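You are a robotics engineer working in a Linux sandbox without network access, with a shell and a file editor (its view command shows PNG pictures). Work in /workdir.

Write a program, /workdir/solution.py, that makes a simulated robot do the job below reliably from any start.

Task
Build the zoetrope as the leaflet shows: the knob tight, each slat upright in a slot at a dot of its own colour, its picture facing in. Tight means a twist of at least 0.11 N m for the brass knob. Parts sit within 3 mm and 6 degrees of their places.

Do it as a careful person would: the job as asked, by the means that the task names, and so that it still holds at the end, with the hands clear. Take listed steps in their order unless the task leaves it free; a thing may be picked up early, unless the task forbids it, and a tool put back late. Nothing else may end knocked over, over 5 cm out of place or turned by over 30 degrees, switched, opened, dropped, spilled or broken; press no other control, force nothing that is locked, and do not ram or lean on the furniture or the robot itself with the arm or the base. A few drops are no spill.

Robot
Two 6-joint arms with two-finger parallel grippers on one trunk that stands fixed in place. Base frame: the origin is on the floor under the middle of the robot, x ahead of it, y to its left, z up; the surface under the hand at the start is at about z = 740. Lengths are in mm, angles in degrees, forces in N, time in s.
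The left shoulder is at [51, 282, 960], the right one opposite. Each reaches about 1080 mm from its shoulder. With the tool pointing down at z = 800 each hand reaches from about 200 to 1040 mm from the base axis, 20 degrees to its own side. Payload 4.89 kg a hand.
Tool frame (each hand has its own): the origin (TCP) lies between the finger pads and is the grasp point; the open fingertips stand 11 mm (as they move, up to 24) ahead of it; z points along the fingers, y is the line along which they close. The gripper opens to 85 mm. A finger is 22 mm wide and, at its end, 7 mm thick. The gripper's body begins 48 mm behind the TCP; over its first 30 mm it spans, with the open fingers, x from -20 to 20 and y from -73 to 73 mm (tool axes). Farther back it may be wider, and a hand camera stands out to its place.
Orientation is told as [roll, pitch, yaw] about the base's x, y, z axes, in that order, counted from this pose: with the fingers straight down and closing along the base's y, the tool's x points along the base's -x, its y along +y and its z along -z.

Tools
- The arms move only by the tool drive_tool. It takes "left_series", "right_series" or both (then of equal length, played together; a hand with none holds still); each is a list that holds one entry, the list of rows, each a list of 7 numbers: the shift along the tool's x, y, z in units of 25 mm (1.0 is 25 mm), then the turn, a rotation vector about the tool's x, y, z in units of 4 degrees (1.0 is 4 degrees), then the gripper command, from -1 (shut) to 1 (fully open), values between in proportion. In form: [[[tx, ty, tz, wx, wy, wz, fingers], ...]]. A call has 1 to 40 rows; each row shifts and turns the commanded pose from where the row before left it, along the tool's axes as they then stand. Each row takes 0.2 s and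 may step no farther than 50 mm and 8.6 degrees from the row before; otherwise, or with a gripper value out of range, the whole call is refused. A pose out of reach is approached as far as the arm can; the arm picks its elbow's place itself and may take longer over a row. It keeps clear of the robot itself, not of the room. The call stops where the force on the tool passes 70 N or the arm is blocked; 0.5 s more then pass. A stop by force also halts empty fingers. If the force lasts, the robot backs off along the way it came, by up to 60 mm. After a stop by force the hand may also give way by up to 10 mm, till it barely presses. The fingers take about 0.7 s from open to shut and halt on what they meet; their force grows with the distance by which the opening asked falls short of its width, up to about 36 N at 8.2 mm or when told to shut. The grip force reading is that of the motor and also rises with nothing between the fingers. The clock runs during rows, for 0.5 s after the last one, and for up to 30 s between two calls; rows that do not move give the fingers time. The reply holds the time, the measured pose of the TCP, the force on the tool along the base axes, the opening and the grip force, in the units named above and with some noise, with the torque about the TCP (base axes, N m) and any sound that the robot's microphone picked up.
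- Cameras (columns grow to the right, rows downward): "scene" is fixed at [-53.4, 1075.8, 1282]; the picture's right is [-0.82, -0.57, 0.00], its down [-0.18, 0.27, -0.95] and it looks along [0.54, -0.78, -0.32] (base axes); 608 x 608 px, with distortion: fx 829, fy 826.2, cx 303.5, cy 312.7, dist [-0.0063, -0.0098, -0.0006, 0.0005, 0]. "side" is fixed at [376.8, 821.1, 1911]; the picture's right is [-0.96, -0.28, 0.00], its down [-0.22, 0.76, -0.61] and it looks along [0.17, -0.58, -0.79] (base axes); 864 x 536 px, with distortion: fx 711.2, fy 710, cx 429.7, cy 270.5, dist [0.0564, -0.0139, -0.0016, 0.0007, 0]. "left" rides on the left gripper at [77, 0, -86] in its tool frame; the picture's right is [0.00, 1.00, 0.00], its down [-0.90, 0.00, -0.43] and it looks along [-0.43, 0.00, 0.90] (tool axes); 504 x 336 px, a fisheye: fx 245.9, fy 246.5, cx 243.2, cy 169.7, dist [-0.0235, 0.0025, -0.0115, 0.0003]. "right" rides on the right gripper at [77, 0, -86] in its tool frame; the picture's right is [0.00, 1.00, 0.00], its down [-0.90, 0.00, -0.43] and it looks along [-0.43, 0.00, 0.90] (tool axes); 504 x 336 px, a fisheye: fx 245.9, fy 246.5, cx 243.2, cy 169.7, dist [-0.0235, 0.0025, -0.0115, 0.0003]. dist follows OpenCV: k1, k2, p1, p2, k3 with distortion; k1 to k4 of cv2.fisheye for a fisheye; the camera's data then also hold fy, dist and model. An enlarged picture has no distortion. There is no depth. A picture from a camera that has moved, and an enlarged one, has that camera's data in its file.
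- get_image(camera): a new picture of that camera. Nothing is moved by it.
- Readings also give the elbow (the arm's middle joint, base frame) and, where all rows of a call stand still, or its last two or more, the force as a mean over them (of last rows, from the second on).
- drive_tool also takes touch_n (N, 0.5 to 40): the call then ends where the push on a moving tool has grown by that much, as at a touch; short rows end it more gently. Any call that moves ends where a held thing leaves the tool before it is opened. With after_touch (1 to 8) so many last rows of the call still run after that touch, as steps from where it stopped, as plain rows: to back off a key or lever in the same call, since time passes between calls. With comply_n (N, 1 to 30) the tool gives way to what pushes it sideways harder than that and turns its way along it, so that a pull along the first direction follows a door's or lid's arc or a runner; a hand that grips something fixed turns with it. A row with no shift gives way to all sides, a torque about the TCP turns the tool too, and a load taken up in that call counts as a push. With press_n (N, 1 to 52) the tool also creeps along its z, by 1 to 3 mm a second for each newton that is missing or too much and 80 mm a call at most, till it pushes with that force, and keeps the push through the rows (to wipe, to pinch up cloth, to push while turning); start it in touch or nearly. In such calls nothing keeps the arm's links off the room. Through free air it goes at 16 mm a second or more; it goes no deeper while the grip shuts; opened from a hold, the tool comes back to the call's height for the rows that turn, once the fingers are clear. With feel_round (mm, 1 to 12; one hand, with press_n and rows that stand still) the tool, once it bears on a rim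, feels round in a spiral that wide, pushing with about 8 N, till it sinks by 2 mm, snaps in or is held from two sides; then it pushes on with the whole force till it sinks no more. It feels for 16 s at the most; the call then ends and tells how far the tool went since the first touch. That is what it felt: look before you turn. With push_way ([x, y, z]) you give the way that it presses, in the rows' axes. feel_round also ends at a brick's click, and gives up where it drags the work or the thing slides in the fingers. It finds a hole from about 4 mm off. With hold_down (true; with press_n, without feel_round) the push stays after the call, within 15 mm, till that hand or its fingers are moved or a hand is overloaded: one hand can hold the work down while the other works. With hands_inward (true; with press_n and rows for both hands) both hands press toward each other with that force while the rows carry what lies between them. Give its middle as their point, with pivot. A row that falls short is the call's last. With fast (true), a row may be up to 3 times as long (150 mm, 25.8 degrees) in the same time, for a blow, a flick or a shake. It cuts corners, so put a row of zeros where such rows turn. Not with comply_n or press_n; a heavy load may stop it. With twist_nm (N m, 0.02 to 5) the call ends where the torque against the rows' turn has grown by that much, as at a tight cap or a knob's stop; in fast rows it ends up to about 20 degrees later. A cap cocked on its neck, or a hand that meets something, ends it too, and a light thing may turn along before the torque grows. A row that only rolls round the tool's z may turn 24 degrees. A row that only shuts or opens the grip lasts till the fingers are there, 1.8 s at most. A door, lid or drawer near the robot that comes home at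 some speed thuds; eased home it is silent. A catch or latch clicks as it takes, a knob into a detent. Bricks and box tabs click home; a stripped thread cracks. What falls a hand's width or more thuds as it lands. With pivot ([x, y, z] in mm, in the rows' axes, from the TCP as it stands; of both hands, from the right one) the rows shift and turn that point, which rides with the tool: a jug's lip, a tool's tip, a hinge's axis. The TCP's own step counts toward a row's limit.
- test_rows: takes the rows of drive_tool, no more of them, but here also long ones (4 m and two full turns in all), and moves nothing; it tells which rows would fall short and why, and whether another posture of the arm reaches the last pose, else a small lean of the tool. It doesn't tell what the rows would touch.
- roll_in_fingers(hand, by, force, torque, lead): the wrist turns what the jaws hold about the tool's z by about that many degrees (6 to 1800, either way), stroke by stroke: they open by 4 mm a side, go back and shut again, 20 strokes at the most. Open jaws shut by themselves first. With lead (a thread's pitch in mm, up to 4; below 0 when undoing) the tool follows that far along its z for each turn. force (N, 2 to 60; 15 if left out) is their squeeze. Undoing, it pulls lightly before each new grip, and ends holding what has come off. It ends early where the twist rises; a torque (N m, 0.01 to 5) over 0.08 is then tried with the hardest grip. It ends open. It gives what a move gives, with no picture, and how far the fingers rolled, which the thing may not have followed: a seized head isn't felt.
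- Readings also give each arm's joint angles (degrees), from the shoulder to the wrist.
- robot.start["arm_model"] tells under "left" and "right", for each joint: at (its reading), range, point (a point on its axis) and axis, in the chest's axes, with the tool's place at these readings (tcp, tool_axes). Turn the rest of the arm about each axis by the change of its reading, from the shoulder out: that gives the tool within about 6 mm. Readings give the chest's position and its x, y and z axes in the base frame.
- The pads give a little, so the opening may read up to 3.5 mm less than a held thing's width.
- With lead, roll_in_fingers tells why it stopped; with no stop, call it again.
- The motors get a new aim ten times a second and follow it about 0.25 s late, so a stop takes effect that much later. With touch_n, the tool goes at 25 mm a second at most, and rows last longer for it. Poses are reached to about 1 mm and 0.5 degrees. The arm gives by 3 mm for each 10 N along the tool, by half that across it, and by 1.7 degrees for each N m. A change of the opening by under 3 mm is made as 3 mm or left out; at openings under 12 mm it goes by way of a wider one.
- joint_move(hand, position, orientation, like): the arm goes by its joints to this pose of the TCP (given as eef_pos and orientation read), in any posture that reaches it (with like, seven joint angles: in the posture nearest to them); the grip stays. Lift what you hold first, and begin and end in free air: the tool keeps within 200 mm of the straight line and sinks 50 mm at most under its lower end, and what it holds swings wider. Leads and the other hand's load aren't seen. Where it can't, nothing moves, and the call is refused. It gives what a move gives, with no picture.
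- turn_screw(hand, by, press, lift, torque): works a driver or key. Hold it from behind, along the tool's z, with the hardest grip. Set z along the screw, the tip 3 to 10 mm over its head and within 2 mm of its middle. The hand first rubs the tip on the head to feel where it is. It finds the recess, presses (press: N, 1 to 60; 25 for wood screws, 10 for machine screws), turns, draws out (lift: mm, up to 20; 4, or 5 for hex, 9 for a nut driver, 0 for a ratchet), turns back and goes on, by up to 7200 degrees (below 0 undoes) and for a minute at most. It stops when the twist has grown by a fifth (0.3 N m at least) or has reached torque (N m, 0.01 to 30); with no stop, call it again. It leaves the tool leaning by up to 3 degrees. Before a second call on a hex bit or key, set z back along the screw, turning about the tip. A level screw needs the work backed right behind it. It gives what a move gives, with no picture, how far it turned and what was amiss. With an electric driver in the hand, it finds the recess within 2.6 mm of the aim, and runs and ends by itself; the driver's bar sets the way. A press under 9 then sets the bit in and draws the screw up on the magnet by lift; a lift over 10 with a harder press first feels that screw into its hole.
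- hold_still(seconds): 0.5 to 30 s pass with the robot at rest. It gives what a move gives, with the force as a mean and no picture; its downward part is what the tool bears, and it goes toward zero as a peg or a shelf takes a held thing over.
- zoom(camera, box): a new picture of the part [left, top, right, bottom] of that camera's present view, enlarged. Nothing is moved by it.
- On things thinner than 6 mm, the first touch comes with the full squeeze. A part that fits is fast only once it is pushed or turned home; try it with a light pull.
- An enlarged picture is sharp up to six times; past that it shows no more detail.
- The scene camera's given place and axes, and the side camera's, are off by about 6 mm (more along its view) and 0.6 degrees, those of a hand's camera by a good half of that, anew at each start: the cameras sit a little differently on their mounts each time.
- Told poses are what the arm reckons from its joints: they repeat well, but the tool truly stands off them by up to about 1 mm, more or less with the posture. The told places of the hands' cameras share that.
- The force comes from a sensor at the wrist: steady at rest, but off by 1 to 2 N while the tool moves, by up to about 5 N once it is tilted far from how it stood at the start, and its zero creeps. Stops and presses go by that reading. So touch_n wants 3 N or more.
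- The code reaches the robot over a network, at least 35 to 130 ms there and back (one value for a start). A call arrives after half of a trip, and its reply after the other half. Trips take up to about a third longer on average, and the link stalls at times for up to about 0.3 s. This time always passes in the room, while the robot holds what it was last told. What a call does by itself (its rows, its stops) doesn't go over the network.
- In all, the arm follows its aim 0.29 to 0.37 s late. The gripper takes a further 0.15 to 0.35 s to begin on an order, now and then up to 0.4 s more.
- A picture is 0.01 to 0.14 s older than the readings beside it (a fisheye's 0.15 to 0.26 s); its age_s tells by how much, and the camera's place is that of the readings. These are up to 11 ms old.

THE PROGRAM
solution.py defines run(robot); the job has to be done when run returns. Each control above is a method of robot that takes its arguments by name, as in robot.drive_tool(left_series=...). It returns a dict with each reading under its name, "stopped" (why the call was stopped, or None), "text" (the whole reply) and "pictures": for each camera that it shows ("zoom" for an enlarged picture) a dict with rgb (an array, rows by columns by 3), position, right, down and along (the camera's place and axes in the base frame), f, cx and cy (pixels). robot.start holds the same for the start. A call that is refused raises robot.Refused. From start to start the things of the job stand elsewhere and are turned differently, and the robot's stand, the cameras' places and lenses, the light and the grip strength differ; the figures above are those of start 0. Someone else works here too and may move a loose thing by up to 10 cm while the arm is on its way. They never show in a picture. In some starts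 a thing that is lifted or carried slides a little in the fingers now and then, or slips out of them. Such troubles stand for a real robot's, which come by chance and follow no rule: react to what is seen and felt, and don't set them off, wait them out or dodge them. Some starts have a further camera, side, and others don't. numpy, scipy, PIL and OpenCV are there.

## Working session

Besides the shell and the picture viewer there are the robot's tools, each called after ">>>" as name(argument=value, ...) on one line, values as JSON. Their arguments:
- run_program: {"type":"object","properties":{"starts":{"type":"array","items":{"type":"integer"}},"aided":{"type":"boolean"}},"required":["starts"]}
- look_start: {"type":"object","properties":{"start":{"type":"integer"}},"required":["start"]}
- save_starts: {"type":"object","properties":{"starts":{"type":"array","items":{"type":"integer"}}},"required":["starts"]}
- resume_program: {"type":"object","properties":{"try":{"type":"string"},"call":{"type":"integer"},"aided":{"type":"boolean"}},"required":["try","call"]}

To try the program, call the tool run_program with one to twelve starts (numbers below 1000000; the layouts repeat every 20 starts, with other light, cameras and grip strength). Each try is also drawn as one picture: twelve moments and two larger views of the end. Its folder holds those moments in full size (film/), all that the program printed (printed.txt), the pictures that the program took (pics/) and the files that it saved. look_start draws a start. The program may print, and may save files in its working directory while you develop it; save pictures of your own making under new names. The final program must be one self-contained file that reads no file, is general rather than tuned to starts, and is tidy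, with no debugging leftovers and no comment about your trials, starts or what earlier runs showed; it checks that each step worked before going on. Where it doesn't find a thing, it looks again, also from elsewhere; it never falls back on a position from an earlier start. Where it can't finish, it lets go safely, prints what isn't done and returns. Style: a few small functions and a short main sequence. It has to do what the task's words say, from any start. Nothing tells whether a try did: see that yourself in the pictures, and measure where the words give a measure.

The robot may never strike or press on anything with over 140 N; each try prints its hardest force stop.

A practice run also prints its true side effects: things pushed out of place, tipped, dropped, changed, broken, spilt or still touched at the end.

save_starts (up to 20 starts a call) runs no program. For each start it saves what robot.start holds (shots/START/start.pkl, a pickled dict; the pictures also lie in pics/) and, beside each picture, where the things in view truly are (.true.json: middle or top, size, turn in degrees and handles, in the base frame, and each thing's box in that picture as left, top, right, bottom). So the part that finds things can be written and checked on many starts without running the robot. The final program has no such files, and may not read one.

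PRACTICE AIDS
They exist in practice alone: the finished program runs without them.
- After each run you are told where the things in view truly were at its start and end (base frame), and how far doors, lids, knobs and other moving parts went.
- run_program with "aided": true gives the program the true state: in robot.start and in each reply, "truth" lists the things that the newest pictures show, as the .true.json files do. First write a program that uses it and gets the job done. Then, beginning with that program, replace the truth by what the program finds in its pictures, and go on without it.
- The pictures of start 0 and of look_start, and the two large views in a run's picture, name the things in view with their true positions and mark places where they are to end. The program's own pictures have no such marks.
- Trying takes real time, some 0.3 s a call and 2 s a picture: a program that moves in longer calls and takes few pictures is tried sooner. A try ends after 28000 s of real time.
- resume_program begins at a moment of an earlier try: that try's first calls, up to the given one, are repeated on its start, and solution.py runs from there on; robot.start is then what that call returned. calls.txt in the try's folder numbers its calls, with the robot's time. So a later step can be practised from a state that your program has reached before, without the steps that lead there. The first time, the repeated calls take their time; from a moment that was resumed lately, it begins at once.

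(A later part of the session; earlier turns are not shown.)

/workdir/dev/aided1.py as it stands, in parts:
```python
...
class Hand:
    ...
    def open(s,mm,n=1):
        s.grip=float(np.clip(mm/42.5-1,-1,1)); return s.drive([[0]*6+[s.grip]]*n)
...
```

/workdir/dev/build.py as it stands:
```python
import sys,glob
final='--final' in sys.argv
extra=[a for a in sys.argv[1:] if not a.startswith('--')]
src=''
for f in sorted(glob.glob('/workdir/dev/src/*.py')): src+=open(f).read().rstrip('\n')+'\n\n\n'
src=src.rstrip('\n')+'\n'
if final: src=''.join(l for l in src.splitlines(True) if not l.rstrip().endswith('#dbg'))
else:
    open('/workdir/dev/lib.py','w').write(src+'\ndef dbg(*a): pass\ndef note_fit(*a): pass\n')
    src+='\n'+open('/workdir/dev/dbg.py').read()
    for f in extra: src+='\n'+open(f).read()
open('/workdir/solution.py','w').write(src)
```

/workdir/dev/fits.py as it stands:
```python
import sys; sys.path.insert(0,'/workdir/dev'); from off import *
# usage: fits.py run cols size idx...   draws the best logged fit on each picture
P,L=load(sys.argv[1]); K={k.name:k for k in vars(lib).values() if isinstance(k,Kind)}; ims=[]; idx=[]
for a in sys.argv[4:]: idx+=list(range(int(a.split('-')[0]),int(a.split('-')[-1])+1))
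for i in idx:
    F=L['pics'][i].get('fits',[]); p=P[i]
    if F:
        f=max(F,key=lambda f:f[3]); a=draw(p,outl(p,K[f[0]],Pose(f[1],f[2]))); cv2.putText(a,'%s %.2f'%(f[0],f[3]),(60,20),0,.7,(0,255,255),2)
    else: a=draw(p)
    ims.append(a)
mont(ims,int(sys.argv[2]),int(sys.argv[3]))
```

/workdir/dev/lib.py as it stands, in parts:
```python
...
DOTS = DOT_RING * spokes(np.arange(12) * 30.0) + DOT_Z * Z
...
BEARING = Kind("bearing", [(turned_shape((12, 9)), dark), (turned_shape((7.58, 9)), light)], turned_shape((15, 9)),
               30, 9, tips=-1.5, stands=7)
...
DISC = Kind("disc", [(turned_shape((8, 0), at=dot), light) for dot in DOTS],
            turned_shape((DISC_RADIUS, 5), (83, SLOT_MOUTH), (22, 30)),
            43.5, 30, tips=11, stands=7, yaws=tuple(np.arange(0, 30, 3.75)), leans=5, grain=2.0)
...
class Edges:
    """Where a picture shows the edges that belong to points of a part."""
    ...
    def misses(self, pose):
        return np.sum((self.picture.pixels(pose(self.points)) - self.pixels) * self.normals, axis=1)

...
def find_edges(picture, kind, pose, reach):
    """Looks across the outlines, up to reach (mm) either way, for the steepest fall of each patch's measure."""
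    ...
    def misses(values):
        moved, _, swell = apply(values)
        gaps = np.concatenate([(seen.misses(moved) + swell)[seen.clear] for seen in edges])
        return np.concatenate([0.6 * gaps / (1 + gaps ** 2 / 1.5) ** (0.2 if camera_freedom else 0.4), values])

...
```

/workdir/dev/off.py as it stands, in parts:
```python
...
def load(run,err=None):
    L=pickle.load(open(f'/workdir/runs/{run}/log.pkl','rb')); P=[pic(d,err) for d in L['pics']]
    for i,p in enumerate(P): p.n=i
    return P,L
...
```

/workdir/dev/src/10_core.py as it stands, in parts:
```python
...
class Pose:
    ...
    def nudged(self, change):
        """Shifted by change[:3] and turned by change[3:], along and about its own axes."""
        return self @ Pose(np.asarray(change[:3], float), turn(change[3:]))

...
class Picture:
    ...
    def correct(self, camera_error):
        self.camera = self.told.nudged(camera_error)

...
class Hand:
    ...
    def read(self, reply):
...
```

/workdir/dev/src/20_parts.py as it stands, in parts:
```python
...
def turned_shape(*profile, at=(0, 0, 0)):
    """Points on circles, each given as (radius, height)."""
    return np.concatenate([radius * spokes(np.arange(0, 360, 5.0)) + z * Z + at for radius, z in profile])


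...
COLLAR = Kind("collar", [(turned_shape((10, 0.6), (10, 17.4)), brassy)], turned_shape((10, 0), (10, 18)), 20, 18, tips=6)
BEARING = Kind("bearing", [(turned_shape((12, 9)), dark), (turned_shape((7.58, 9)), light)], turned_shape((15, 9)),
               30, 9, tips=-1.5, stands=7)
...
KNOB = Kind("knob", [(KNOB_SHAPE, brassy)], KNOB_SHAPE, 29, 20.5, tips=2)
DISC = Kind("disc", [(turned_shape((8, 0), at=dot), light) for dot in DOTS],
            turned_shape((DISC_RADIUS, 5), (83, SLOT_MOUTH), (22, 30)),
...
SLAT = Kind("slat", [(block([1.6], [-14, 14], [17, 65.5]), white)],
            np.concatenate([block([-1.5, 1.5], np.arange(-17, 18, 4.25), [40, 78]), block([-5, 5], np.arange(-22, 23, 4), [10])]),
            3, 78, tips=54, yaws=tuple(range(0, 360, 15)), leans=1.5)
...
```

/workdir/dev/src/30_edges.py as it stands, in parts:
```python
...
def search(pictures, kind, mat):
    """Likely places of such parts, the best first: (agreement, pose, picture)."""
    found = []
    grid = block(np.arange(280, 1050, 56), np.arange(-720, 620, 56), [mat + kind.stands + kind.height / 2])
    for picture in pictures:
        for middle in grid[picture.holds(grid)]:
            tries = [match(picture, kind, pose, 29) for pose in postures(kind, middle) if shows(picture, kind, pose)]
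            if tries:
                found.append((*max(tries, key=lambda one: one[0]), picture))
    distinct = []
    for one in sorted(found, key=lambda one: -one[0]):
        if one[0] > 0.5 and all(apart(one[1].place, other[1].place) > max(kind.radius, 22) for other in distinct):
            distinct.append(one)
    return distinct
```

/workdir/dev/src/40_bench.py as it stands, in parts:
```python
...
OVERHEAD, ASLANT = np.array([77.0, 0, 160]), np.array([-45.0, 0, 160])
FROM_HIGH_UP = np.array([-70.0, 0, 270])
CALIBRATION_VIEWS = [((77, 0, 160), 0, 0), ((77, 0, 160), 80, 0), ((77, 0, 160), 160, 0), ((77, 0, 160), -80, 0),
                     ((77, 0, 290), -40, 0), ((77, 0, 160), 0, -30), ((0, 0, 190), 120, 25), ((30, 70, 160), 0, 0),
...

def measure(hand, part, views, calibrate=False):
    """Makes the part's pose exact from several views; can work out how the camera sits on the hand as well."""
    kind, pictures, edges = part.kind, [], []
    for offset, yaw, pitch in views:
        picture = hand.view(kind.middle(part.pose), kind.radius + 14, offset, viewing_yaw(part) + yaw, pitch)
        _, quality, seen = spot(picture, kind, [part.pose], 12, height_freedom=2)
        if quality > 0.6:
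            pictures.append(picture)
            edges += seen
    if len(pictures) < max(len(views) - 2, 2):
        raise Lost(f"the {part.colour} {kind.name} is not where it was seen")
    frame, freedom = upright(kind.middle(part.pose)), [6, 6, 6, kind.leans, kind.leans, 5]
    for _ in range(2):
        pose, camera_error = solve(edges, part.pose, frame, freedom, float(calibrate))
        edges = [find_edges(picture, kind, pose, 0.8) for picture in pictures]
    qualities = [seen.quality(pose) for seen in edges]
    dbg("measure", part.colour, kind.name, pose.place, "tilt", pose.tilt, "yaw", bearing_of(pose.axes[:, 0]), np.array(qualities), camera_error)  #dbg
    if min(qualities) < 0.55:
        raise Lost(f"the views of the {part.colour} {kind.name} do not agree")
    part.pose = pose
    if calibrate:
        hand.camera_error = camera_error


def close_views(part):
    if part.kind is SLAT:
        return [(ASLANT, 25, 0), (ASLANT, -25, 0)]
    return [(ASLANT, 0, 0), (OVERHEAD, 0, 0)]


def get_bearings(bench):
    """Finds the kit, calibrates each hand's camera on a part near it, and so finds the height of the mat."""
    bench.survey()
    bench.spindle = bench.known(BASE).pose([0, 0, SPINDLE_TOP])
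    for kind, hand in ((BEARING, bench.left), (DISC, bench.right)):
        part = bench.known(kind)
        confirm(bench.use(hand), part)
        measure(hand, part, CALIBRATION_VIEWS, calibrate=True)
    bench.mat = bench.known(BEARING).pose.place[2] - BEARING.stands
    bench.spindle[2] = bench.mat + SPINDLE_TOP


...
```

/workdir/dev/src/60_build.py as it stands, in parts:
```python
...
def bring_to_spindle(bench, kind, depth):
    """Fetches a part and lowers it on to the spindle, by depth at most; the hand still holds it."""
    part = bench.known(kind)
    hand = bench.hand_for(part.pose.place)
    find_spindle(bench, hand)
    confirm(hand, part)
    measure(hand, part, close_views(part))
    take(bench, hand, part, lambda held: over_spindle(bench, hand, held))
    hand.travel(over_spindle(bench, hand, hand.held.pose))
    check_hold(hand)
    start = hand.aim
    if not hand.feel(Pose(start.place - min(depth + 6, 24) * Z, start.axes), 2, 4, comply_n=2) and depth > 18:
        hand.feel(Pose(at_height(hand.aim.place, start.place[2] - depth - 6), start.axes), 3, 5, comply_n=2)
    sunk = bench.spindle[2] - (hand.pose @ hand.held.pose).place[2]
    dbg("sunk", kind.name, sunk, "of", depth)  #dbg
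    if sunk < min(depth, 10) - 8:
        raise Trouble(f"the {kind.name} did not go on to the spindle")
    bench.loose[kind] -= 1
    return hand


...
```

View /tmp/m.png

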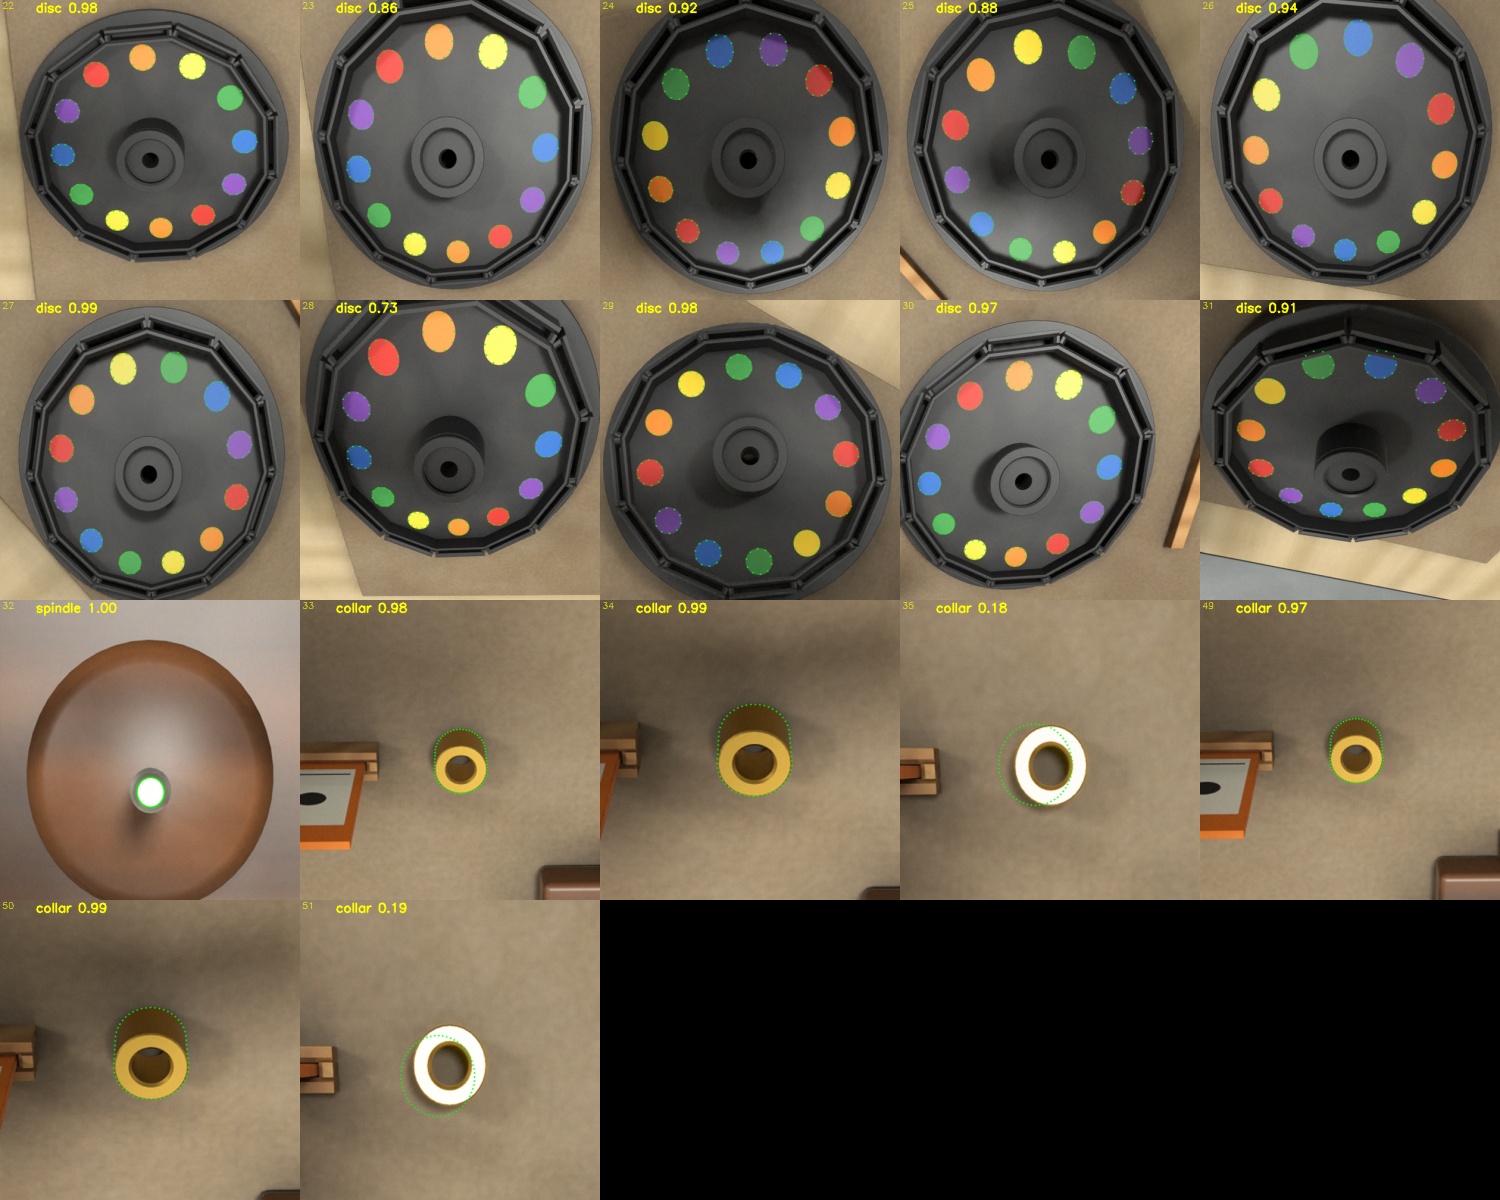

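```bash
cd /workdir && python - <<'E'
import sys; sys.path.insert(0,'dev'); from off import *
P,L=load('015_start23')
def bundle(idx,kind,mk,x0):
    pics=[P[i] for i in idx]; E=[]
    for p in pics:
        f=max(L['pics'][p.n]['fits'],key=lambda f:f[3]); pose=Pose(f[1],f[2]); E.append(find_edges(p,kind,pose,1.0))
    def res(v):
        out=[]
        for e in E:
            e.picture.correct(v[6:12]); e2=Edges(e.picture,mk(e.points,v[13:]),e.normals,e.pixels,e.clear)
            out.append((e2.misses(pose.nudged(v[:6]))+v[12])[e.clear])
        return np.concatenate(out+[v[6:12]/[3,3,3,.35,.35,.35],v[:6]/50])
    r=least_squares(res,np.r_[np.zeros(13),x0],loss='soft_l1',f_scale=.4); print(kind.name,pose.nudged(r.x[:6]).place,r.x[6:],'rms',np.median(np.abs(r.fun))*1.48)
def mk(pts,v):
    d=DOTS[np.argmin(np.linalg.norm(pts[:,None]-DOTS,axis=-1),1)]; return d*[v[0]/62,v[0]/62,1]+(pts-d)*v[1]/8
bundle(range(23,32),DISC,mk,[62,8])
def mk(pts,v):
    r=np.hypot(*pts[:,:2].T); k=np.where(r>10,v[0]/12,v[1]/7.58); return pts*np.c_[k,k,k*0+1]
bundle(range(13,22),BEARING,mk,[12,7.58])
E
```

```text
disc [ 688.23 -447.25  756.07] [ 0.28 -0.07 -2.36 -0.16 -0.03  0.34  0.42 62.03  8.24] rms 0.2508411107411922
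bearing [524.83 162.44 755.86] [ 1.89 -4.33  1.64  0.05  0.01 -0.02 -0.09 11.91  7.6 ] rms 0.33497637936000885
```

```bash
cd /workdir && python - <<'E'
p='dev/src/20_parts.py'; s=open(p).read()
s=s.replace("turned_shape((8, 0), at=dot)","turned_shape((8.4, 0), at=dot)").replace("(12, 9)), dark","(11.9, 9)), dark").replace("(7.58, 9)","(7.6, 9)")
open(p,'w').write(s)
p='dev/src/40_bench.py'; s=open(p).read()
s=s.replace("def measure(hand, part, views, calibrate=False):","def measure(hand, part, calibrate=False):")
s=s.replace('''    for offset, yaw, pitch in views:
        picture''','''    views = CALIBRATION_VIEWS if calibrate else SLAT_VIEWS if kind is SLAT else RING_VIEWS
    for offset, yaw, pitch in views:
        picture''')
s=s.replace('''            edges += seen
    if len''','''            edges += seen
        if len(pictures) == 2 and not calibrate:
            break
    if len''')
a=s.index('def close_views'); b=s.index('def get_bearings'); s=s[:a]+s[b:]
s=s.replace("measure(hand, part, CALIBRATION_VIEWS, calibrate=True)","measure(hand, part, calibrate=True)")
s=s.replace("CALIBRATION_VIEWS = [","""RING_VIEWS = [(ASLANT, 45, 0), (ASLANT, -45, 0), (ASLANT, 110, 0), (ASLANT, -110, 0)]
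SLAT_VIEWS = [(ASLANT, 30, 0), (ASLANT, -30, 0), (ASLANT, 0, -10)]
CALIBRATION_VIEWS = [""")
open(p,'w').write(s)
p='dev/src/60_build.py'; s=open(p).read()
s=s.replace("measure(hand, part, close_views(part))","measure(hand, part)")
open(p,'w').write(s)
E
python dev/build.py
```

```text
(no output)
```

>>> run_program(starts=[23], aided=true)

```text
start 23: the program ran to its end; ended at 1283 s after 609 calls; force stops 0; side effects: none; picture: runs/016_start23/film.png
truly, at the start (base frame, mm): brass collar middle [524.0, -208.0, 758.0], turned 11.0 degrees; ball bearing middle [525.0, 100.0, 760.0], turned -90.0 degrees; ball bearing middle [525.0, 162.0, 760.0], turned -90.0 degrees; thick nylon washer middle [525.0, 222.0, 760.0], turned -90.0 degrees; black drum disc middle [688.0, -448.0, 770.0], turned -54.0 degrees; red slat middle [755.0, 111.0, 788.0], turned -90.0 degrees; orange slat middle [525.0, -262.0, 788.0], turned -90.0 degrees; yellow slat middle [665.0, 177.0, 788.0], turned -90.0 degrees; green slat middle [525.0, -460.0, 788.0], turned -90.0 degrees; blue slat middle [755.0, 243.0, 788.0], turned -90.0 degrees; purple slat middle [665.0, 45.0, 788.0], turned -90.0 degrees; red slat middle [525.0, -328.0, 788.0], turned -90.0 degrees; orange slat middle [665.0, 243.0, 788.0], turned -90.0 degrees; yellow slat middle [755.0, 177.0, 788.0], turned -90.0 degrees; green slat middle [665.0, 111.0, 788.0], turned -90.0 degrees; blue slat middle [755.0, 45.0, 788.0], turned -90.0 degrees
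truly, at the end (base frame, mm): brass collar middle [640.0, -110.0, 784.0], turned -32.0 degrees; ball bearing middle [640.0, -110.0, 827.0], turned -107.0 degrees; ball bearing middle [640.0, -110.0, 797.0], turned -76.0 degrees; thick nylon washer middle [640.0, -110.0, 836.0], turned -103.0 degrees; black drum disc middle [640.0, -110.0, 812.0], turned -33.0 degrees; red slat middle [683.0, -45.0, 841.0], turned -33.0 degrees; orange slat middle [570.0, -145.0, 841.0], turned 117.0 degrees; yellow slat middle [718.0, -114.0, 841.0], turned -93.0 degrees; green slat middle [574.0, -68.0, 841.0], turned 57.0 degrees; blue slat middle [675.0, -180.0, 841.0], turned -153.0 degrees; purple slat middle [636.0, -188.0, 841.0], turned 177.0 degrees; red slat middle [598.0, -176.0, 841.0], turned 147.0 degrees; orange slat middle [710.0, -75.0, 841.0], turned -63.0 degrees; yellow slat middle [562.0, -106.0, 841.0], turned 87.0 degrees; green slat middle [706.0, -153.0, 841.0], turned -123.0 degrees; blue slat middle [605.0, -41.0, 841.0], turned 27.0 degrees
```

```bash
cd /workdir; cp solution.py dev/v1_solution.py; grep -v '   \. \|   pic' runs/016_start23/debug.txt | cut -c1-170 | grep -v '^     ' | sed 's/  */ /g' | awk '$1<800'; grep 'PLACED\|foot off\|HELD check' runs/016_start23/debug.txt | awk '$1>=800' | sed 's/  */ /g'
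```

```text
40.6 survey 
117.6 measure bearing [524.93 162.48 755.83] tilt 0.0 yaw -1.29 [1. 1. 1. 1. 1. 1. 1. 1. 1.] [ 1.79 -4.49 2.04 0.06 0.01 0.08]
165.3 measure disc [ 688.24 -447.19 756.35] tilt 3.61 yaw 5.7 [0.99 1. 1. 1. 1. 1. 1. 1. 0.95] [-0.09 0.79 -2.46 -0.01 0.06 0.39]
169.8 spindle right [ 640.35 -109.96 852.83] 1.0
180.4 measure collar [ 524.29 -208.09 749.75] tilt 0.0 yaw 0.67 [0.97 0.99] [0. 0. 0. 0. 0. 0.]
180.4 take collar room 11.16 yaw 60.0
194.7 before closing [ 0.45 -0.14 0. ] 0.97
197.2 HELD gripped brass collar off [-0.43 0.18 0.75] tilt 0 gap 20.1
201.2 HELD lifted brass collar off [0.07 0.24 1.05] tilt 0 gap 20.1
204.2 HELD check brass collar off [ 0.63 -0.23 1.05] tilt 1 gap 20.1
204.2 in hand collar [ 0.18 -0.44 -0.38] [0.21 1.15 0. ] 0.86
212.2 sunk collar 73.58 of 74.0
227.9 touched collar 1.27
238.8 spindle left [ 640.25 -110.11 852.83] 1.0
249.8 measure bearing [525.23 162.32 755. ] tilt 0.0 yaw -0.14 [1. 1.] [0. 0. 0. 0. 0. 0.]
249.8 take bearing room 11.49 yaw -45.0
262.1 before closing [-0.09 -0.48 0. ] 1.0
264.8 HELD gripped ball bearing off [-0.06 -0.25 -1.49] tilt 0 gap 28.9
269.0 HELD lifted ball bearing off [-0.34 -0.53 -0.79] tilt 0 gap 28.9
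272.5 HELD check ball bearing off [ 0.59 -0.93 -0.89] tilt 0 gap 28.9
272.5 in hand bearing [ 0.01 -0.56 -0.85] [ 0.06 -0.01 -0. ] 1.0
275.7 sunk bearing 14.82 of 61.0
286.8 touched bearing 45.97
290.0 pressed bearing 0.17 [-9.7 5.2 45.8]
301.1 spindle right [ 640.26 -110.71 852.83] 1.0
311.3 measure disc [ 688.43 -447.52 756.27] tilt 3.62 yaw 5.67 [0.86 0.86] [0. 0. 0. 0. 0. 0.]
311.3 take disc room 12.0 yaw -14.99
323.4 before closing [ 0.04 -0.01 0. ] 0.88
326.6 HELD gripped black drum disc off [0.25 0.23 1.2 ] tilt 4 gap 43.3
330.6 HELD lifted black drum disc off [0.47 0.28 1.51] tilt 4 gap 43.3
334.0 HELD check black drum disc off [ 0.42 -0.33 2.24] tilt 0 gap 43.3
334.0 in hand disc [ 0.14 -0.6 -0. ] [-0.17 0.03 0. ] 0.87
340.8 sunk disc 54.29 of 57.0
354.7 touched disc 1.24
365.4 spindle left [ 640.22 -110.06 852.83] 1.0
376.1 measure bearing [525.03 100.3 755.19] tilt 0.0 yaw 0.64 [1. 1.] [0. 0. 0. 0. 0. 0.]
376.1 take bearing room 11.9 yaw -15.0
388.7 before closing [ 0.17 -0.35 0. ] 1.0
392.1 HELD gripped ball bearing off [ 0.22 -0.06 -1.31] tilt 0 gap 28.9
396.1 HELD lifted ball bearing off [-0.53 0.24 -0.41] tilt 0 gap 28.9
399.4 HELD check ball bearing off [-0.28 -0.19 -0.51] tilt 0 gap 28.9
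399.4 in hand bearing [-0.14 -0.45 -0.63] [-0.21 0.02 -0. ] 1.0
402.7 sunk bearing 14.04 of 31.0
413.9 touched bearing 17.07
417.1 pressed bearing 0.07 [-8.9 5.6 49.5]
421.6 spindle left [ 640.35 -110.09 852.83] 1.0
432.8 measure washer [524.94 222.67 755.22] tilt 0.0 yaw -1.14 [1. 0.98] [0. 0. 0. 0. 0. 0.]
432.8 take washer room 11.88 yaw -15.0
445.2 before closing [-0.02 -0.55 0. ] 0.94
447.9 HELD gripped thick nylon washer off [ 0.03 -0.5 -0.28] tilt 0 gap 22.8
451.9 HELD lifted thick nylon washer off [-0.23 -0.32 -0.38] tilt 0 gap 22.8
455.5 HELD check thick nylon washer off [ 0.45 -0.63 -0.28] tilt 0 gap 22.8
455.5 in hand washer [ 0.32 -0.46 -0.92] [-0.35 -1.15 0. ] 0.69
460.2 sunk washer 20.21 of 22.0
472.0 touched washer 0.37
476.6 spindle left [ 640.56 -110.06 852.83] 1.0
487.1 measure knob [597.77 107.64 748.97] tilt 0.0 yaw 1.42 [0.91 0.98] [0. 0. 0. 0. 0. 0.]
487.1 take knob room 11.96 yaw -15.0
499.4 before closing [-0.45 -0.13 0. ] 0.98
510.1 in hand knob [-0.61 -0.36 0.32] [ 0.15 -0.53 0. ] 0.87
512.1 sunk knob 3.26 of 8
556.4 rolled 600.0 6.31 None
603.0 rolled 1200.0 5.71 None
650.5 rolled 1800.0 3.11 None
693.6 rolled 2149.0 1.81 the twist at the wrist rose to the torque asked for
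699.4 twist -33.8 [ 0. -0.03 0.2 ]
700.8 twist -35.9 [-0.01 -0.11 0.31]
708.1 disc left [ 639.91 -109.55 797.04] -0.87 1.0
716.8 measure red slat [754.96 111.86 749.13] tilt 0.2 yaw -179.98 [1. 1.] [0. 0. 0. 0. 0. 0.]
716.8 take red slat room 10.73 yaw -89.98
730.2 HELD gripped red slat off [-0.77 -0.58 0.13] tilt 0 gap 2.7
734.0 HELD lifted red slat off [-0.47 -0.27 -0.37] tilt 0 gap 2.7
740.8 HELD check red slat off [ 0.3 -1. 0.23] tilt 0 gap 2.7
744.1 slat 0 foot off -0.41 [-0.5 0.4 2.3]
748.7 PLACED red slat off [-0.21 1.12 -0.04] tilt 0
751.3 disc left [ 640.13 -109.58 797.1 ] -1.04 1.0
760.7 measure orange slat [664.39 243.69 750.03] tilt 0.2 yaw 179.98 [1. 1.] [0. 0. 0. 0. 0. 0.]
760.7 take orange slat room 10.57 yaw -90.02
773.4 HELD gripped orange slat off [-0.59 -0.98 1.03] tilt 0 gap 2.7
777.4 HELD lifted orange slat off [ 0.02 -0.21 0.93] tilt 0 gap 2.7
784.2 HELD check orange slat off [-0.01 -0.16 1.63] tilt 1 gap 2.7
787.5 slat 1 foot off 0.44 [-0.4 0.1 2. ]
791.9 PLACED orange slat off [-1.33 0.95 -1.1 ] tilt 4
795.3 disc left [ 639.79 -109.51 797.11] -1.52 1.0
827.5 HELD check yellow slat off [-0.96 -0.15 1.08] tilt 0 gap 2.7
830.7 slat 2 foot off -0.23 [ 0.1 -0.5 1.7]
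835.3 PLACED yellow slat off [-2.25 0.36 -1.11] tilt 3
871.3 HELD check green slat off [-0.52 0.12 0.2 ] tilt 0 gap 2.7
874.5 slat 3 foot off -1.32 [-0.8 0. 4.6]
879.0 PLACED green slat off [-0.09 0.64 -0.12] tilt 0
917.0 HELD check blue slat off [-0.02 0.21 0.72] tilt 0 gap 2.7
920.6 slat 4 foot off -0.16 [ 0.3 -0.7 1.8]
925.0 PLACED blue slat off [-0.03 1.16 0.01] tilt 0
963.5 HELD check purple slat off [-0.19 0.92 -0.01] tilt 0 gap 2.7
966.8 slat 5 foot off -0.92 [-0.2 0.5 3.5]
971.3 PLACED purple slat off [-1.75 1.32 -0.22] tilt 2
1018.8 HELD check red slat off [-0.24 0.41 1.73] tilt 0 gap 2.7
1022.3 slat 6 foot off 0.12 [-0.5 0.1 0.7]
1026.8 PLACED red slat off [-0.27 -0.31 -0.61] tilt 1
1068.2 HELD check orange slat off [-0.14 0.45 2.23] tilt 1 gap 2.7
1071.4 slat 7 foot off 0.62 [0.4 0.5 0.8]
1076.0 PLACED orange slat off [-0.43 0.56 -0.52] tilt 0
1119.7 HELD check yellow slat off [ 0.45 0.47 -0.68] tilt 0 gap 2.7
1123.0 slat 8 foot off -1.52 [-0.5 0. 4.1]
1127.5 PLACED yellow slat off [ 0.04 -0.55 -0.04] tilt 0
1171.2 HELD check green slat off [-0.08 0.84 2.25] tilt 0 gap 2.7
1174.4 slat 9 foot off 0.58 [0.1 0.2 0.3]
1178.9 PLACED green slat off [ 0.35 -0.81 -0.56] tilt 0
1221.1 HELD check blue slat off [0.64 0.22 0.25] tilt 0 gap 2.7
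1224.5 slat 10 foot off -1.06 [-0.3 0.2 2.2]
1229.0 PLACED blue slat off [ 0.38 0.29 -0.12] tilt 0
1271.0 HELD check purple slat off [ 1.08 -156.44 15.47] tilt 0 gap 2.7
1274.2 slat 11 foot off -0.66 [-0.2 0.2 0.3]
1278.8 PLACED purple slat off [156.31 -2.24 -0.62] tilt 0
```

View /workdir/runs/016_start23/film.png

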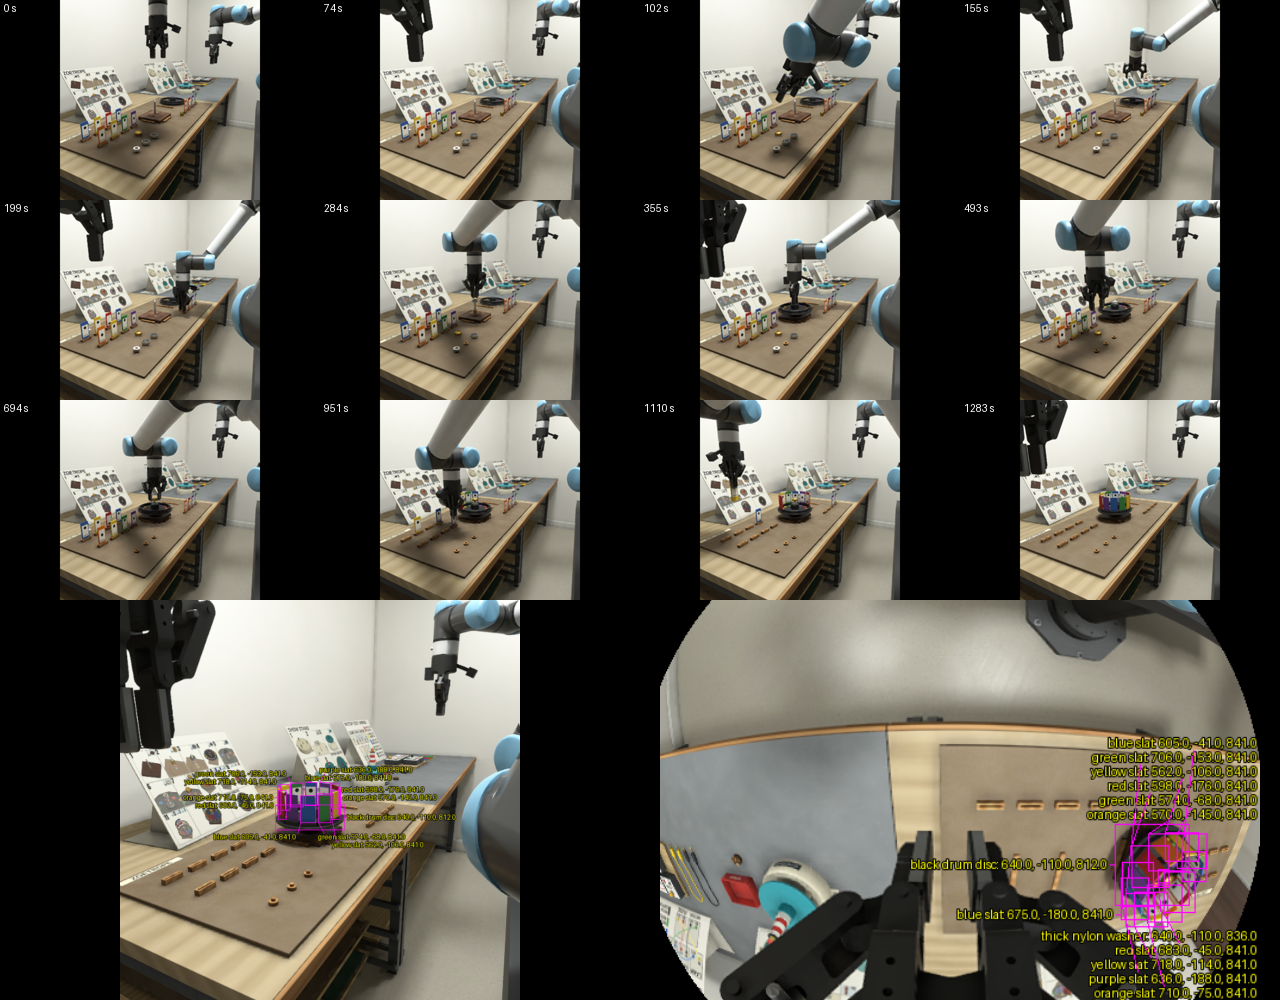

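```bash
cd /workdir
ls -l --time-style=full-iso runs/016_start23/pics | awk '{print $7,$9}' | grep png | sed -n '1p;5p;16p;17p;36p;60p;80p;100p;130p;160p;$p'; ls runs/016_start23/pics/*.png | wc -l; ls -l --time-style=full-iso runs/016_start23 runs/012_start0 runs/015_start23| awk '{print $5,$7,$9}'; head -5 runs/016_start23/calls.txt; uptime; du -sh runs; df -h /workdir | tail -1
```

```text
00:00:00.000000000 000_left.png
00:00:00.000000000 006_zoom.png
00:00:00.000000000 035_zoom.png
00:00:00.000000000 039_zoom.png
00:00:00.000000000 089_zoom.png
00:00:00.000000000 185_right.png
00:00:00.000000000 263_left.png
00:00:00.000000000 351_zoom.png
00:00:00.000000000 459_left.png
00:00:00.000000000 565_left.png
00:00:00.000000000 659_right.png
186
  
  
12721 00:00:00.000000000 calls.txt
78063 21:44:55.252972781 debug.txt
4096 21:45:21.412973738 film
1262595 00:00:00.000000000 film.png
44763777 21:44:55.348972785 log.pkl
16384 21:44:52.676850122 pics
0 21:13:24.500903676 printed.txt
19816 21:13:24.143578797 solution.py
  
  
  
3823 00:00:00.000000000 calls.txt
20592 22:11:59.289032139 debug.txt
4096 22:12:09.837032524 film
1289778 00:00:00.000000000 film.png
27540260 22:11:56.653032042 log.pkl
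4096 22:11:56.489450285 pics
47 22:11:56.633032042 printed.txt
47451 22:02:46.616202160 solution.py
  
  
  
13262 00:00:00.000000000 calls.txt
69450 22:44:55.293104360 debug.txt
4096 22:45:16.445105133 film
1269301 00:00:00.000000000 film.png
35876204 22:44:52.997104276 log.pkl
16384 22:44:52.937104274 pics
0 22:13:22.823585169 printed.txt
47553 22:13:22.480849689 solution.py
1 2.2 s drive_tool
2 3.2 s drive_tool
3 4.1 s drive_tool
4 7.3 s drive_tool
5 7.4 s zoom
 22:46:07 up  2:26,  0 users,  load average: 0.49, 0.16, 0.08
434M	runs
/dev/vda        252G  1.9G   80G   3% /
```

```bash
cd /workdir && python - <<'E'
p='dev/src/30_edges.py'; s=open(p).read()
s=s.replace('''                found.append((*max(tries, key=lambda one: one[0]), picture))
''','''                found.append((*max(tries, key=lambda one: one[0]), picture))
        picture.fields.clear()
''')
open(p,'w').write(s)
E
python dev/build.py
```

```text
(no output)
```

>>> run_program(starts=[36,25,21,29,32,38], aided=true)

```text
start 36: the program ran to its end; ended at 220 s after 98 calls; force stops 0; side effects: zo collar is still touched; picture: runs/017_start36/film.png
truly, at the start (base frame, mm): brass collar middle [507.0, 157.0, 750.0], turned 86.0 degrees; ball bearing middle [625.0, 100.0, 760.0], turned -90.0 degrees; ball bearing middle [625.0, 162.0, 760.0], turned -90.0 degrees; thick nylon washer middle [625.0, 222.0, 760.0], turned -90.0 degrees; black drum disc middle [777.0, -411.0, 772.0], turned 157.0 degrees; red slat middle [855.0, 111.0, 788.0], turned -90.0 degrees; orange slat middle [625.0, -262.0, 788.0], turned -90.0 degrees; yellow slat middle [765.0, 177.0, 788.0], turned -90.0 degrees; green slat middle [625.0, -460.0, 788.0], turned -90.0 degrees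; blue slat middle [855.0, 243.0, 788.0], turned -90.0 degrees; purple slat middle [765.0, 45.0, 788.0], turned -90.0 degrees; red slat middle [625.0, -328.0, 788.0], turned -90.0 degrees; orange slat middle [765.0, 243.0, 788.0], turned -90.0 degrees; yellow slat middle [855.0, 177.0, 788.0], turned -90.0 degrees; green slat middle [765.0, 111.0, 788.0], turned -90.0 degrees; blue slat middle [855.0, 45.0, 788.0], turned -90.0 degrees
truly, at the end (base frame, mm): brass collar middle [401.0, 525.0, 1053.0], turned 138.0 degrees; ball bearing middle [625.0, 100.0, 760.0], turned -90.0 degrees; ball bearing middle [625.0, 162.0, 760.0], turned -90.0 degrees; thick nylon washer middle [625.0, 222.0, 760.0], turned -90.0 degrees; black drum disc middle [777.0, -411.0, 772.0], turned 157.0 degrees; red slat middle [855.0, 111.0, 788.0], turned -90.0 degrees; orange slat middle [625.0, -262.0, 788.0], turned -90.0 degrees; yellow slat middle [765.0, 177.0, 788.0], turned -90.0 degrees; green slat middle [625.0, -460.0, 788.0], turned -90.0 degrees; blue slat middle [855.0, 243.0, 788.0], turned -90.0 degrees; purple slat middle [765.0, 45.0, 788.0], turned -90.0 degrees; red slat middle [625.0, -328.0, 788.0], turned -90.0 degrees; orange slat middle [765.0, 243.0, 788.0], turned -90.0 degrees; yellow slat middle [855.0, 177.0, 788.0], turned -90.0 degrees; green slat middle [765.0, 111.0, 788.0], turned -90.0 degrees; blue slat middle [855.0, 45.0, 788.0], turned -90.0 degrees
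Not done: the collar did not go on to the spindle

start 25: the program ran to its end; ended at 1421 s after 651 calls; force stops 0; side effects: none; picture: runs/017_start25/film.png
truly, at the start (base frame, mm): brass collar middle [656.0, 74.0, 758.0], turned 175.0 degrees; ball bearing middle [675.0, 200.0, 760.0], turned -90.0 degrees; ball bearing middle [675.0, 262.0, 760.0], turned -90.0 degrees; thick nylon washer middle [675.0, 322.0, 760.0], turned -90.0 degrees; black drum disc middle [792.0, -190.0, 771.0], turned 180.0 degrees; red slat middle [905.0, 211.0, 788.0], turned -90.0 degrees; orange slat middle [675.0, -162.0, 788.0], turned -90.0 degrees; yellow slat middle [815.0, 277.0, 788.0], turned -90.0 degrees; green slat middle [675.0, -360.0, 788.0], turned -90.0 degrees; blue slat middle [905.0, 343.0, 788.0], turned -90.0 degrees; purple slat middle [815.0, 145.0, 788.0], turned -90.0 degrees; red slat middle [675.0, -228.0, 788.0], turned -90.0 degrees; orange slat middle [815.0, 343.0, 788.0], turned -90.0 degrees; yellow slat middle [905.0, 277.0, 788.0], turned -90.0 degrees; green slat middle [815.0, 211.0, 788.0], turned -90.0 degrees; blue slat middle [905.0, 145.0, 788.0], turned -90.0 degrees
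truly, at the end (base frame, mm): brass collar middle [790.0, -10.0, 784.0], turned 158.0 degrees; ball bearing middle [790.0, -10.0, 828.0], turned -91.0 degrees; ball bearing middle [791.0, -10.0, 797.0], turned -136.0 degrees; thick nylon washer middle [790.0, -10.0, 837.0], turned -109.0 degrees; black drum disc middle [791.0, -10.0, 812.0], turned 116.0 degrees; red slat middle [722.0, -43.0, 842.0], turned 116.0 degrees; orange slat middle [713.0, -4.0, 841.0], turned 86.0 degrees; yellow slat middle [856.0, -53.0, 841.0], turned -124.0 degrees; green slat middle [824.0, -78.0, 842.0], turned -154.0 degrees; blue slat middle [786.0, -85.0, 842.0], turned 176.0 degrees; purple slat middle [835.0, 57.0, 840.0], turned -34.0 degrees; red slat middle [861.0, 25.0, 840.0], turned -64.0 degrees; orange slat middle [869.0, -15.0, 841.0], turned -94.0 degrees; yellow slat middle [726.0, 34.0, 841.0], turned 56.0 degrees; green slat middle [756.0, 62.0, 840.0], turned 26.0 degrees; blue slat middle [796.0, 70.0, 840.0], turned -4.0 degrees

start 21: the program ran to its end; ended at 775 s after 334 calls; force stops 0; side effects: zo slat7 is still touched; picture: runs/017_start21/film.png
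truly, at the start (base frame, mm): brass collar middle [818.0, -99.0, 758.0], turned -159.0 degrees; ball bearing middle [575.0, 200.0, 760.0], turned -90.0 degrees; ball bearing middle [575.0, 262.0, 760.0], turned -90.0 degrees; thick nylon washer middle [575.0, 322.0, 760.0], turned -90.0 degrees; black drum disc middle [714.0, -345.0, 770.0], turned -92.0 degrees; red slat middle [805.0, 211.0, 788.0], turned -90.0 degrees; orange slat middle [575.0, -162.0, 788.0], turned -90.0 degrees; yellow slat middle [715.0, 277.0, 788.0], turned -90.0 degrees; green slat middle [575.0, -360.0, 788.0], turned -90.0 degrees; blue slat middle [805.0, 343.0, 788.0], turned -90.0 degrees; purple slat middle [715.0, 145.0, 788.0], turned -90.0 degrees; red slat middle [575.0, -228.0, 788.0], turned -90.0 degrees; orange slat middle [715.0, 343.0, 788.0], turned -90.0 degrees; yellow slat middle [805.0, 277.0, 788.0], turned -90.0 degrees; green slat middle [715.0, 211.0, 788.0], turned -90.0 degrees; blue slat middle [805.0, 145.0, 788.0], turned -90.0 degrees
truly, at the end (base frame, mm): brass collar middle [690.0, -10.0, 784.0], turned -161.0 degrees; ball bearing middle [690.0, -10.0, 827.0], turned -106.0 degrees; ball bearing middle [690.0, -10.0, 797.0], turned -76.0 degrees; thick nylon washer middle [690.0, -10.0, 836.0], turned -107.0 degrees; black drum disc middle [690.0, -10.0, 812.0], turned -76.0 degrees; red slat middle [765.0, 9.0, 841.0], turned -75.0 degrees; orange slat middle [575.0, -162.0, 788.0], turned -90.0 degrees; yellow slat middle [715.0, 277.0, 788.0], turned -90.0 degrees; green slat middle [575.0, -360.0, 788.0], turned -90.0 degrees; blue slat middle [805.0, 343.0, 788.0], turned -90.0 degrees; purple slat middle [715.0, 145.0, 788.0], turned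 -90.0 degrees; red slat middle [575.0, -228.0, 788.0], turned -90.0 degrees; orange slat middle [400.0, 526.0, 1034.0], turned 180.0 degrees; yellow slat middle [805.0, 277.0, 788.0], turned -90.0 degrees; green slat middle [715.0, 211.0, 788.0], turned -90.0 degrees; blue slat middle [805.0, 145.0, 788.0], turned -90.0 degrees
Not done: the orange slat did not go into its slot

start 29: the program ran to its end; ended at 1227 s after 576 calls; force stops 0; side effects: zo slat4 is still touched; picture: runs/017_start29/film.png
truly, at the start (base frame, mm): brass collar middle [664.0, 279.0, 758.0], turned -115.0 degrees; ball bearing middle [475.0, 150.0, 760.0], turned -90.0 degrees; ball bearing middle [475.0, 212.0, 760.0], turned -90.0 degrees; thick nylon washer middle [475.0, 272.0, 760.0], turned -90.0 degrees; black drum disc middle [664.0, -277.0, 772.0], turned 96.0 degrees; red slat middle [705.0, 161.0, 788.0], turned -90.0 degrees; orange slat middle [475.0, -212.0, 788.0], turned -90.0 degrees; yellow slat middle [615.0, 227.0, 788.0], turned -90.0 degrees; green slat middle [475.0, -410.0, 788.0], turned -90.0 degrees; blue slat middle [705.0, 293.0, 788.0], turned -90.0 degrees; purple slat middle [615.0, 95.0, 788.0], turned -90.0 degrees; red slat middle [475.0, -278.0, 788.0], turned -90.0 degrees; orange slat middle [615.0, 293.0, 788.0], turned -90.0 degrees; yellow slat middle [705.0, 227.0, 788.0], turned -90.0 degrees; green slat middle [615.0, 161.0, 788.0], turned -90.0 degrees; blue slat middle [705.0, 95.0, 788.0], turned -90.0 degrees
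truly, at the end (base frame, mm): brass collar middle [590.0, -60.0, 784.0], turned -140.0 degrees; ball bearing middle [590.0, -60.0, 828.0], turned -109.0 degrees; ball bearing middle [590.0, -60.0, 797.0], turned -72.0 degrees; thick nylon washer middle [590.0, -60.0, 837.0], turned -121.0 degrees; black drum disc middle [590.0, -60.0, 812.0], turned 118.0 degrees; red slat middle [660.0, -23.0, 841.0], turned -62.0 degrees; orange slat middle [512.0, -57.0, 841.0], turned 88.0 degrees; yellow slat middle [656.0, -101.0, 841.0], turned -122.0 degrees; green slat middle [554.0, 10.0, 841.0], turned 28.0 degrees; blue slat middle [400.0, 526.0, 1043.0], turned 180.0 degrees; purple slat middle [547.0, -127.0, 841.0], turned 148.0 degrees; red slat middle [521.0, -96.0, 841.0], turned 118.0 degrees; orange slat middle [668.0, -62.0, 841.0], turned -92.0 degrees; yellow slat middle [524.0, -18.0, 841.0], turned 58.0 degrees; green slat middle [626.0, -129.0, 841.0], turned -152.0 degrees; blue slat middle [587.0, -136.0, 841.0], turned 178.0 degrees
Not done: the blue slat did not go into its slot

start 32: the program ran to its end; ended at 676 s after 277 calls; force stops 0; side effects: none; picture: runs/017_start32/film.png
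truly, at the start (base frame, mm): brass collar middle [837.0, 138.0, 758.0], turned 166.0 degrees; ball bearing middle [675.0, 250.0, 760.0], turned -90.0 degrees; ball bearing middle [675.0, 312.0, 760.0], turned -90.0 degrees; thick nylon washer middle [675.0, 372.0, 760.0], turned -90.0 degrees; black drum disc middle [912.0, -248.0, 771.0], turned -1.0 degrees; red slat middle [905.0, 261.0, 788.0], turned -90.0 degrees; orange slat middle [675.0, -112.0, 788.0], turned -90.0 degrees; yellow slat middle [815.0, 327.0, 788.0], turned -90.0 degrees; green slat middle [675.0, -310.0, 788.0], turned -90.0 degrees; blue slat middle [905.0, 393.0, 788.0], turned -90.0 degrees; purple slat middle [815.0, 195.0, 788.0], turned -90.0 degrees; red slat middle [675.0, -178.0, 788.0], turned -90.0 degrees; orange slat middle [815.0, 393.0, 788.0], turned -90.0 degrees; yellow slat middle [905.0, 327.0, 788.0], turned -90.0 degrees; green slat middle [815.0, 261.0, 788.0], turned -90.0 degrees; blue slat middle [905.0, 195.0, 788.0], turned -90.0 degrees
truly, at the end (base frame, mm): brass collar middle [837.0, 138.0, 758.0], turned 166.0 degrees; ball bearing middle [675.0, 250.0, 760.0], turned -90.0 degrees; ball bearing middle [675.0, 312.0, 760.0], turned -90.0 degrees; thick nylon washer middle [675.0, 372.0, 760.0], turned -90.0 degrees; black drum disc middle [912.0, -248.0, 771.0], turned -1.0 degrees; red slat middle [905.0, 261.0, 788.0], turned -90.0 degrees; orange slat middle [675.0, -112.0, 788.0], turned -90.0 degrees; yellow slat middle [815.0, 327.0, 788.0], turned -90.0 degrees; green slat middle [675.0, -310.0, 788.0], turned -90.0 degrees; blue slat middle [905.0, 393.0, 788.0], turned -90.0 degrees; purple slat middle [815.0, 195.0, 788.0], turned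 -90.0 degrees; red slat middle [675.0, -178.0, 788.0], turned -90.0 degrees; orange slat middle [815.0, 393.0, 788.0], turned -90.0 degrees; yellow slat middle [905.0, 327.0, 788.0], turned -90.0 degrees; green slat middle [815.0, 261.0, 788.0], turned -90.0 degrees; blue slat middle [905.0, 195.0, 788.0], turned -90.0 degrees
Not done: the right hand did not get to [ 932. -323.  936.]

start 38: the program ran to its end; ended at 1218 s after 557 calls; force stops 0; side effects: zo slat3 is still touched; picture: runs/017_start38/film.png
truly, at the start (base frame, mm): brass collar middle [763.0, 189.0, 758.0], turned 63.0 degrees; ball bearing middle [575.0, 200.0, 760.0], turned -90.0 degrees; ball bearing middle [575.0, 262.0, 760.0], turned -90.0 degrees; thick nylon washer middle [575.0, 322.0, 760.0], turned -90.0 degrees; black drum disc middle [728.0, -333.0, 770.0], turned -21.0 degrees; red slat middle [805.0, 211.0, 788.0], turned -90.0 degrees; orange slat middle [575.0, -162.0, 788.0], turned -90.0 degrees; yellow slat middle [715.0, 277.0, 788.0], turned -90.0 degrees; green slat middle [575.0, -360.0, 788.0], turned -90.0 degrees; blue slat middle [805.0, 343.0, 788.0], turned -90.0 degrees; purple slat middle [715.0, 145.0, 788.0], turned -90.0 degrees; red slat middle [575.0, -228.0, 788.0], turned -90.0 degrees; orange slat middle [715.0, 343.0, 788.0], turned -90.0 degrees; yellow slat middle [805.0, 277.0, 788.0], turned -90.0 degrees; green slat middle [715.0, 211.0, 788.0], turned -90.0 degrees; blue slat middle [805.0, 145.0, 788.0], turned -90.0 degrees
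truly, at the end (base frame, mm): brass collar middle [690.0, -10.0, 784.0], turned 33.0 degrees; ball bearing middle [690.0, -10.0, 797.0], turned -105.0 degrees; ball bearing middle [690.0, -10.0, 828.0], turned -121.0 degrees; thick nylon washer middle [690.0, -10.0, 837.0], turned -110.0 degrees; black drum disc middle [691.0, -10.0, 812.0], turned 1.0 degrees; red slat middle [692.0, -87.0, 841.0], turned -179.0 degrees; orange slat middle [728.0, 59.0, 841.0], turned -29.0 degrees; yellow slat middle [623.0, -50.0, 841.0], turned 121.0 degrees; green slat middle [402.0, -524.0, 1043.0], turned 0.0 degrees; blue slat middle [758.0, -47.0, 841.0], turned -119.0 degrees; purple slat middle [715.0, 145.0, 788.0], turned -90.0 degrees; red slat middle [689.0, 68.0, 841.0], turned 1.0 degrees; orange slat middle [654.0, -77.0, 841.0], turned 151.0 degrees; yellow slat middle [759.0, 31.0, 841.0], turned -59.0 degrees; green slat middle [771.0, -8.0, 841.0], turned -89.0 degrees; blue slat middle [805.0, 145.0, 788.0], turned -90.0 degrees
Not done: the green slat did not go into its slot
```

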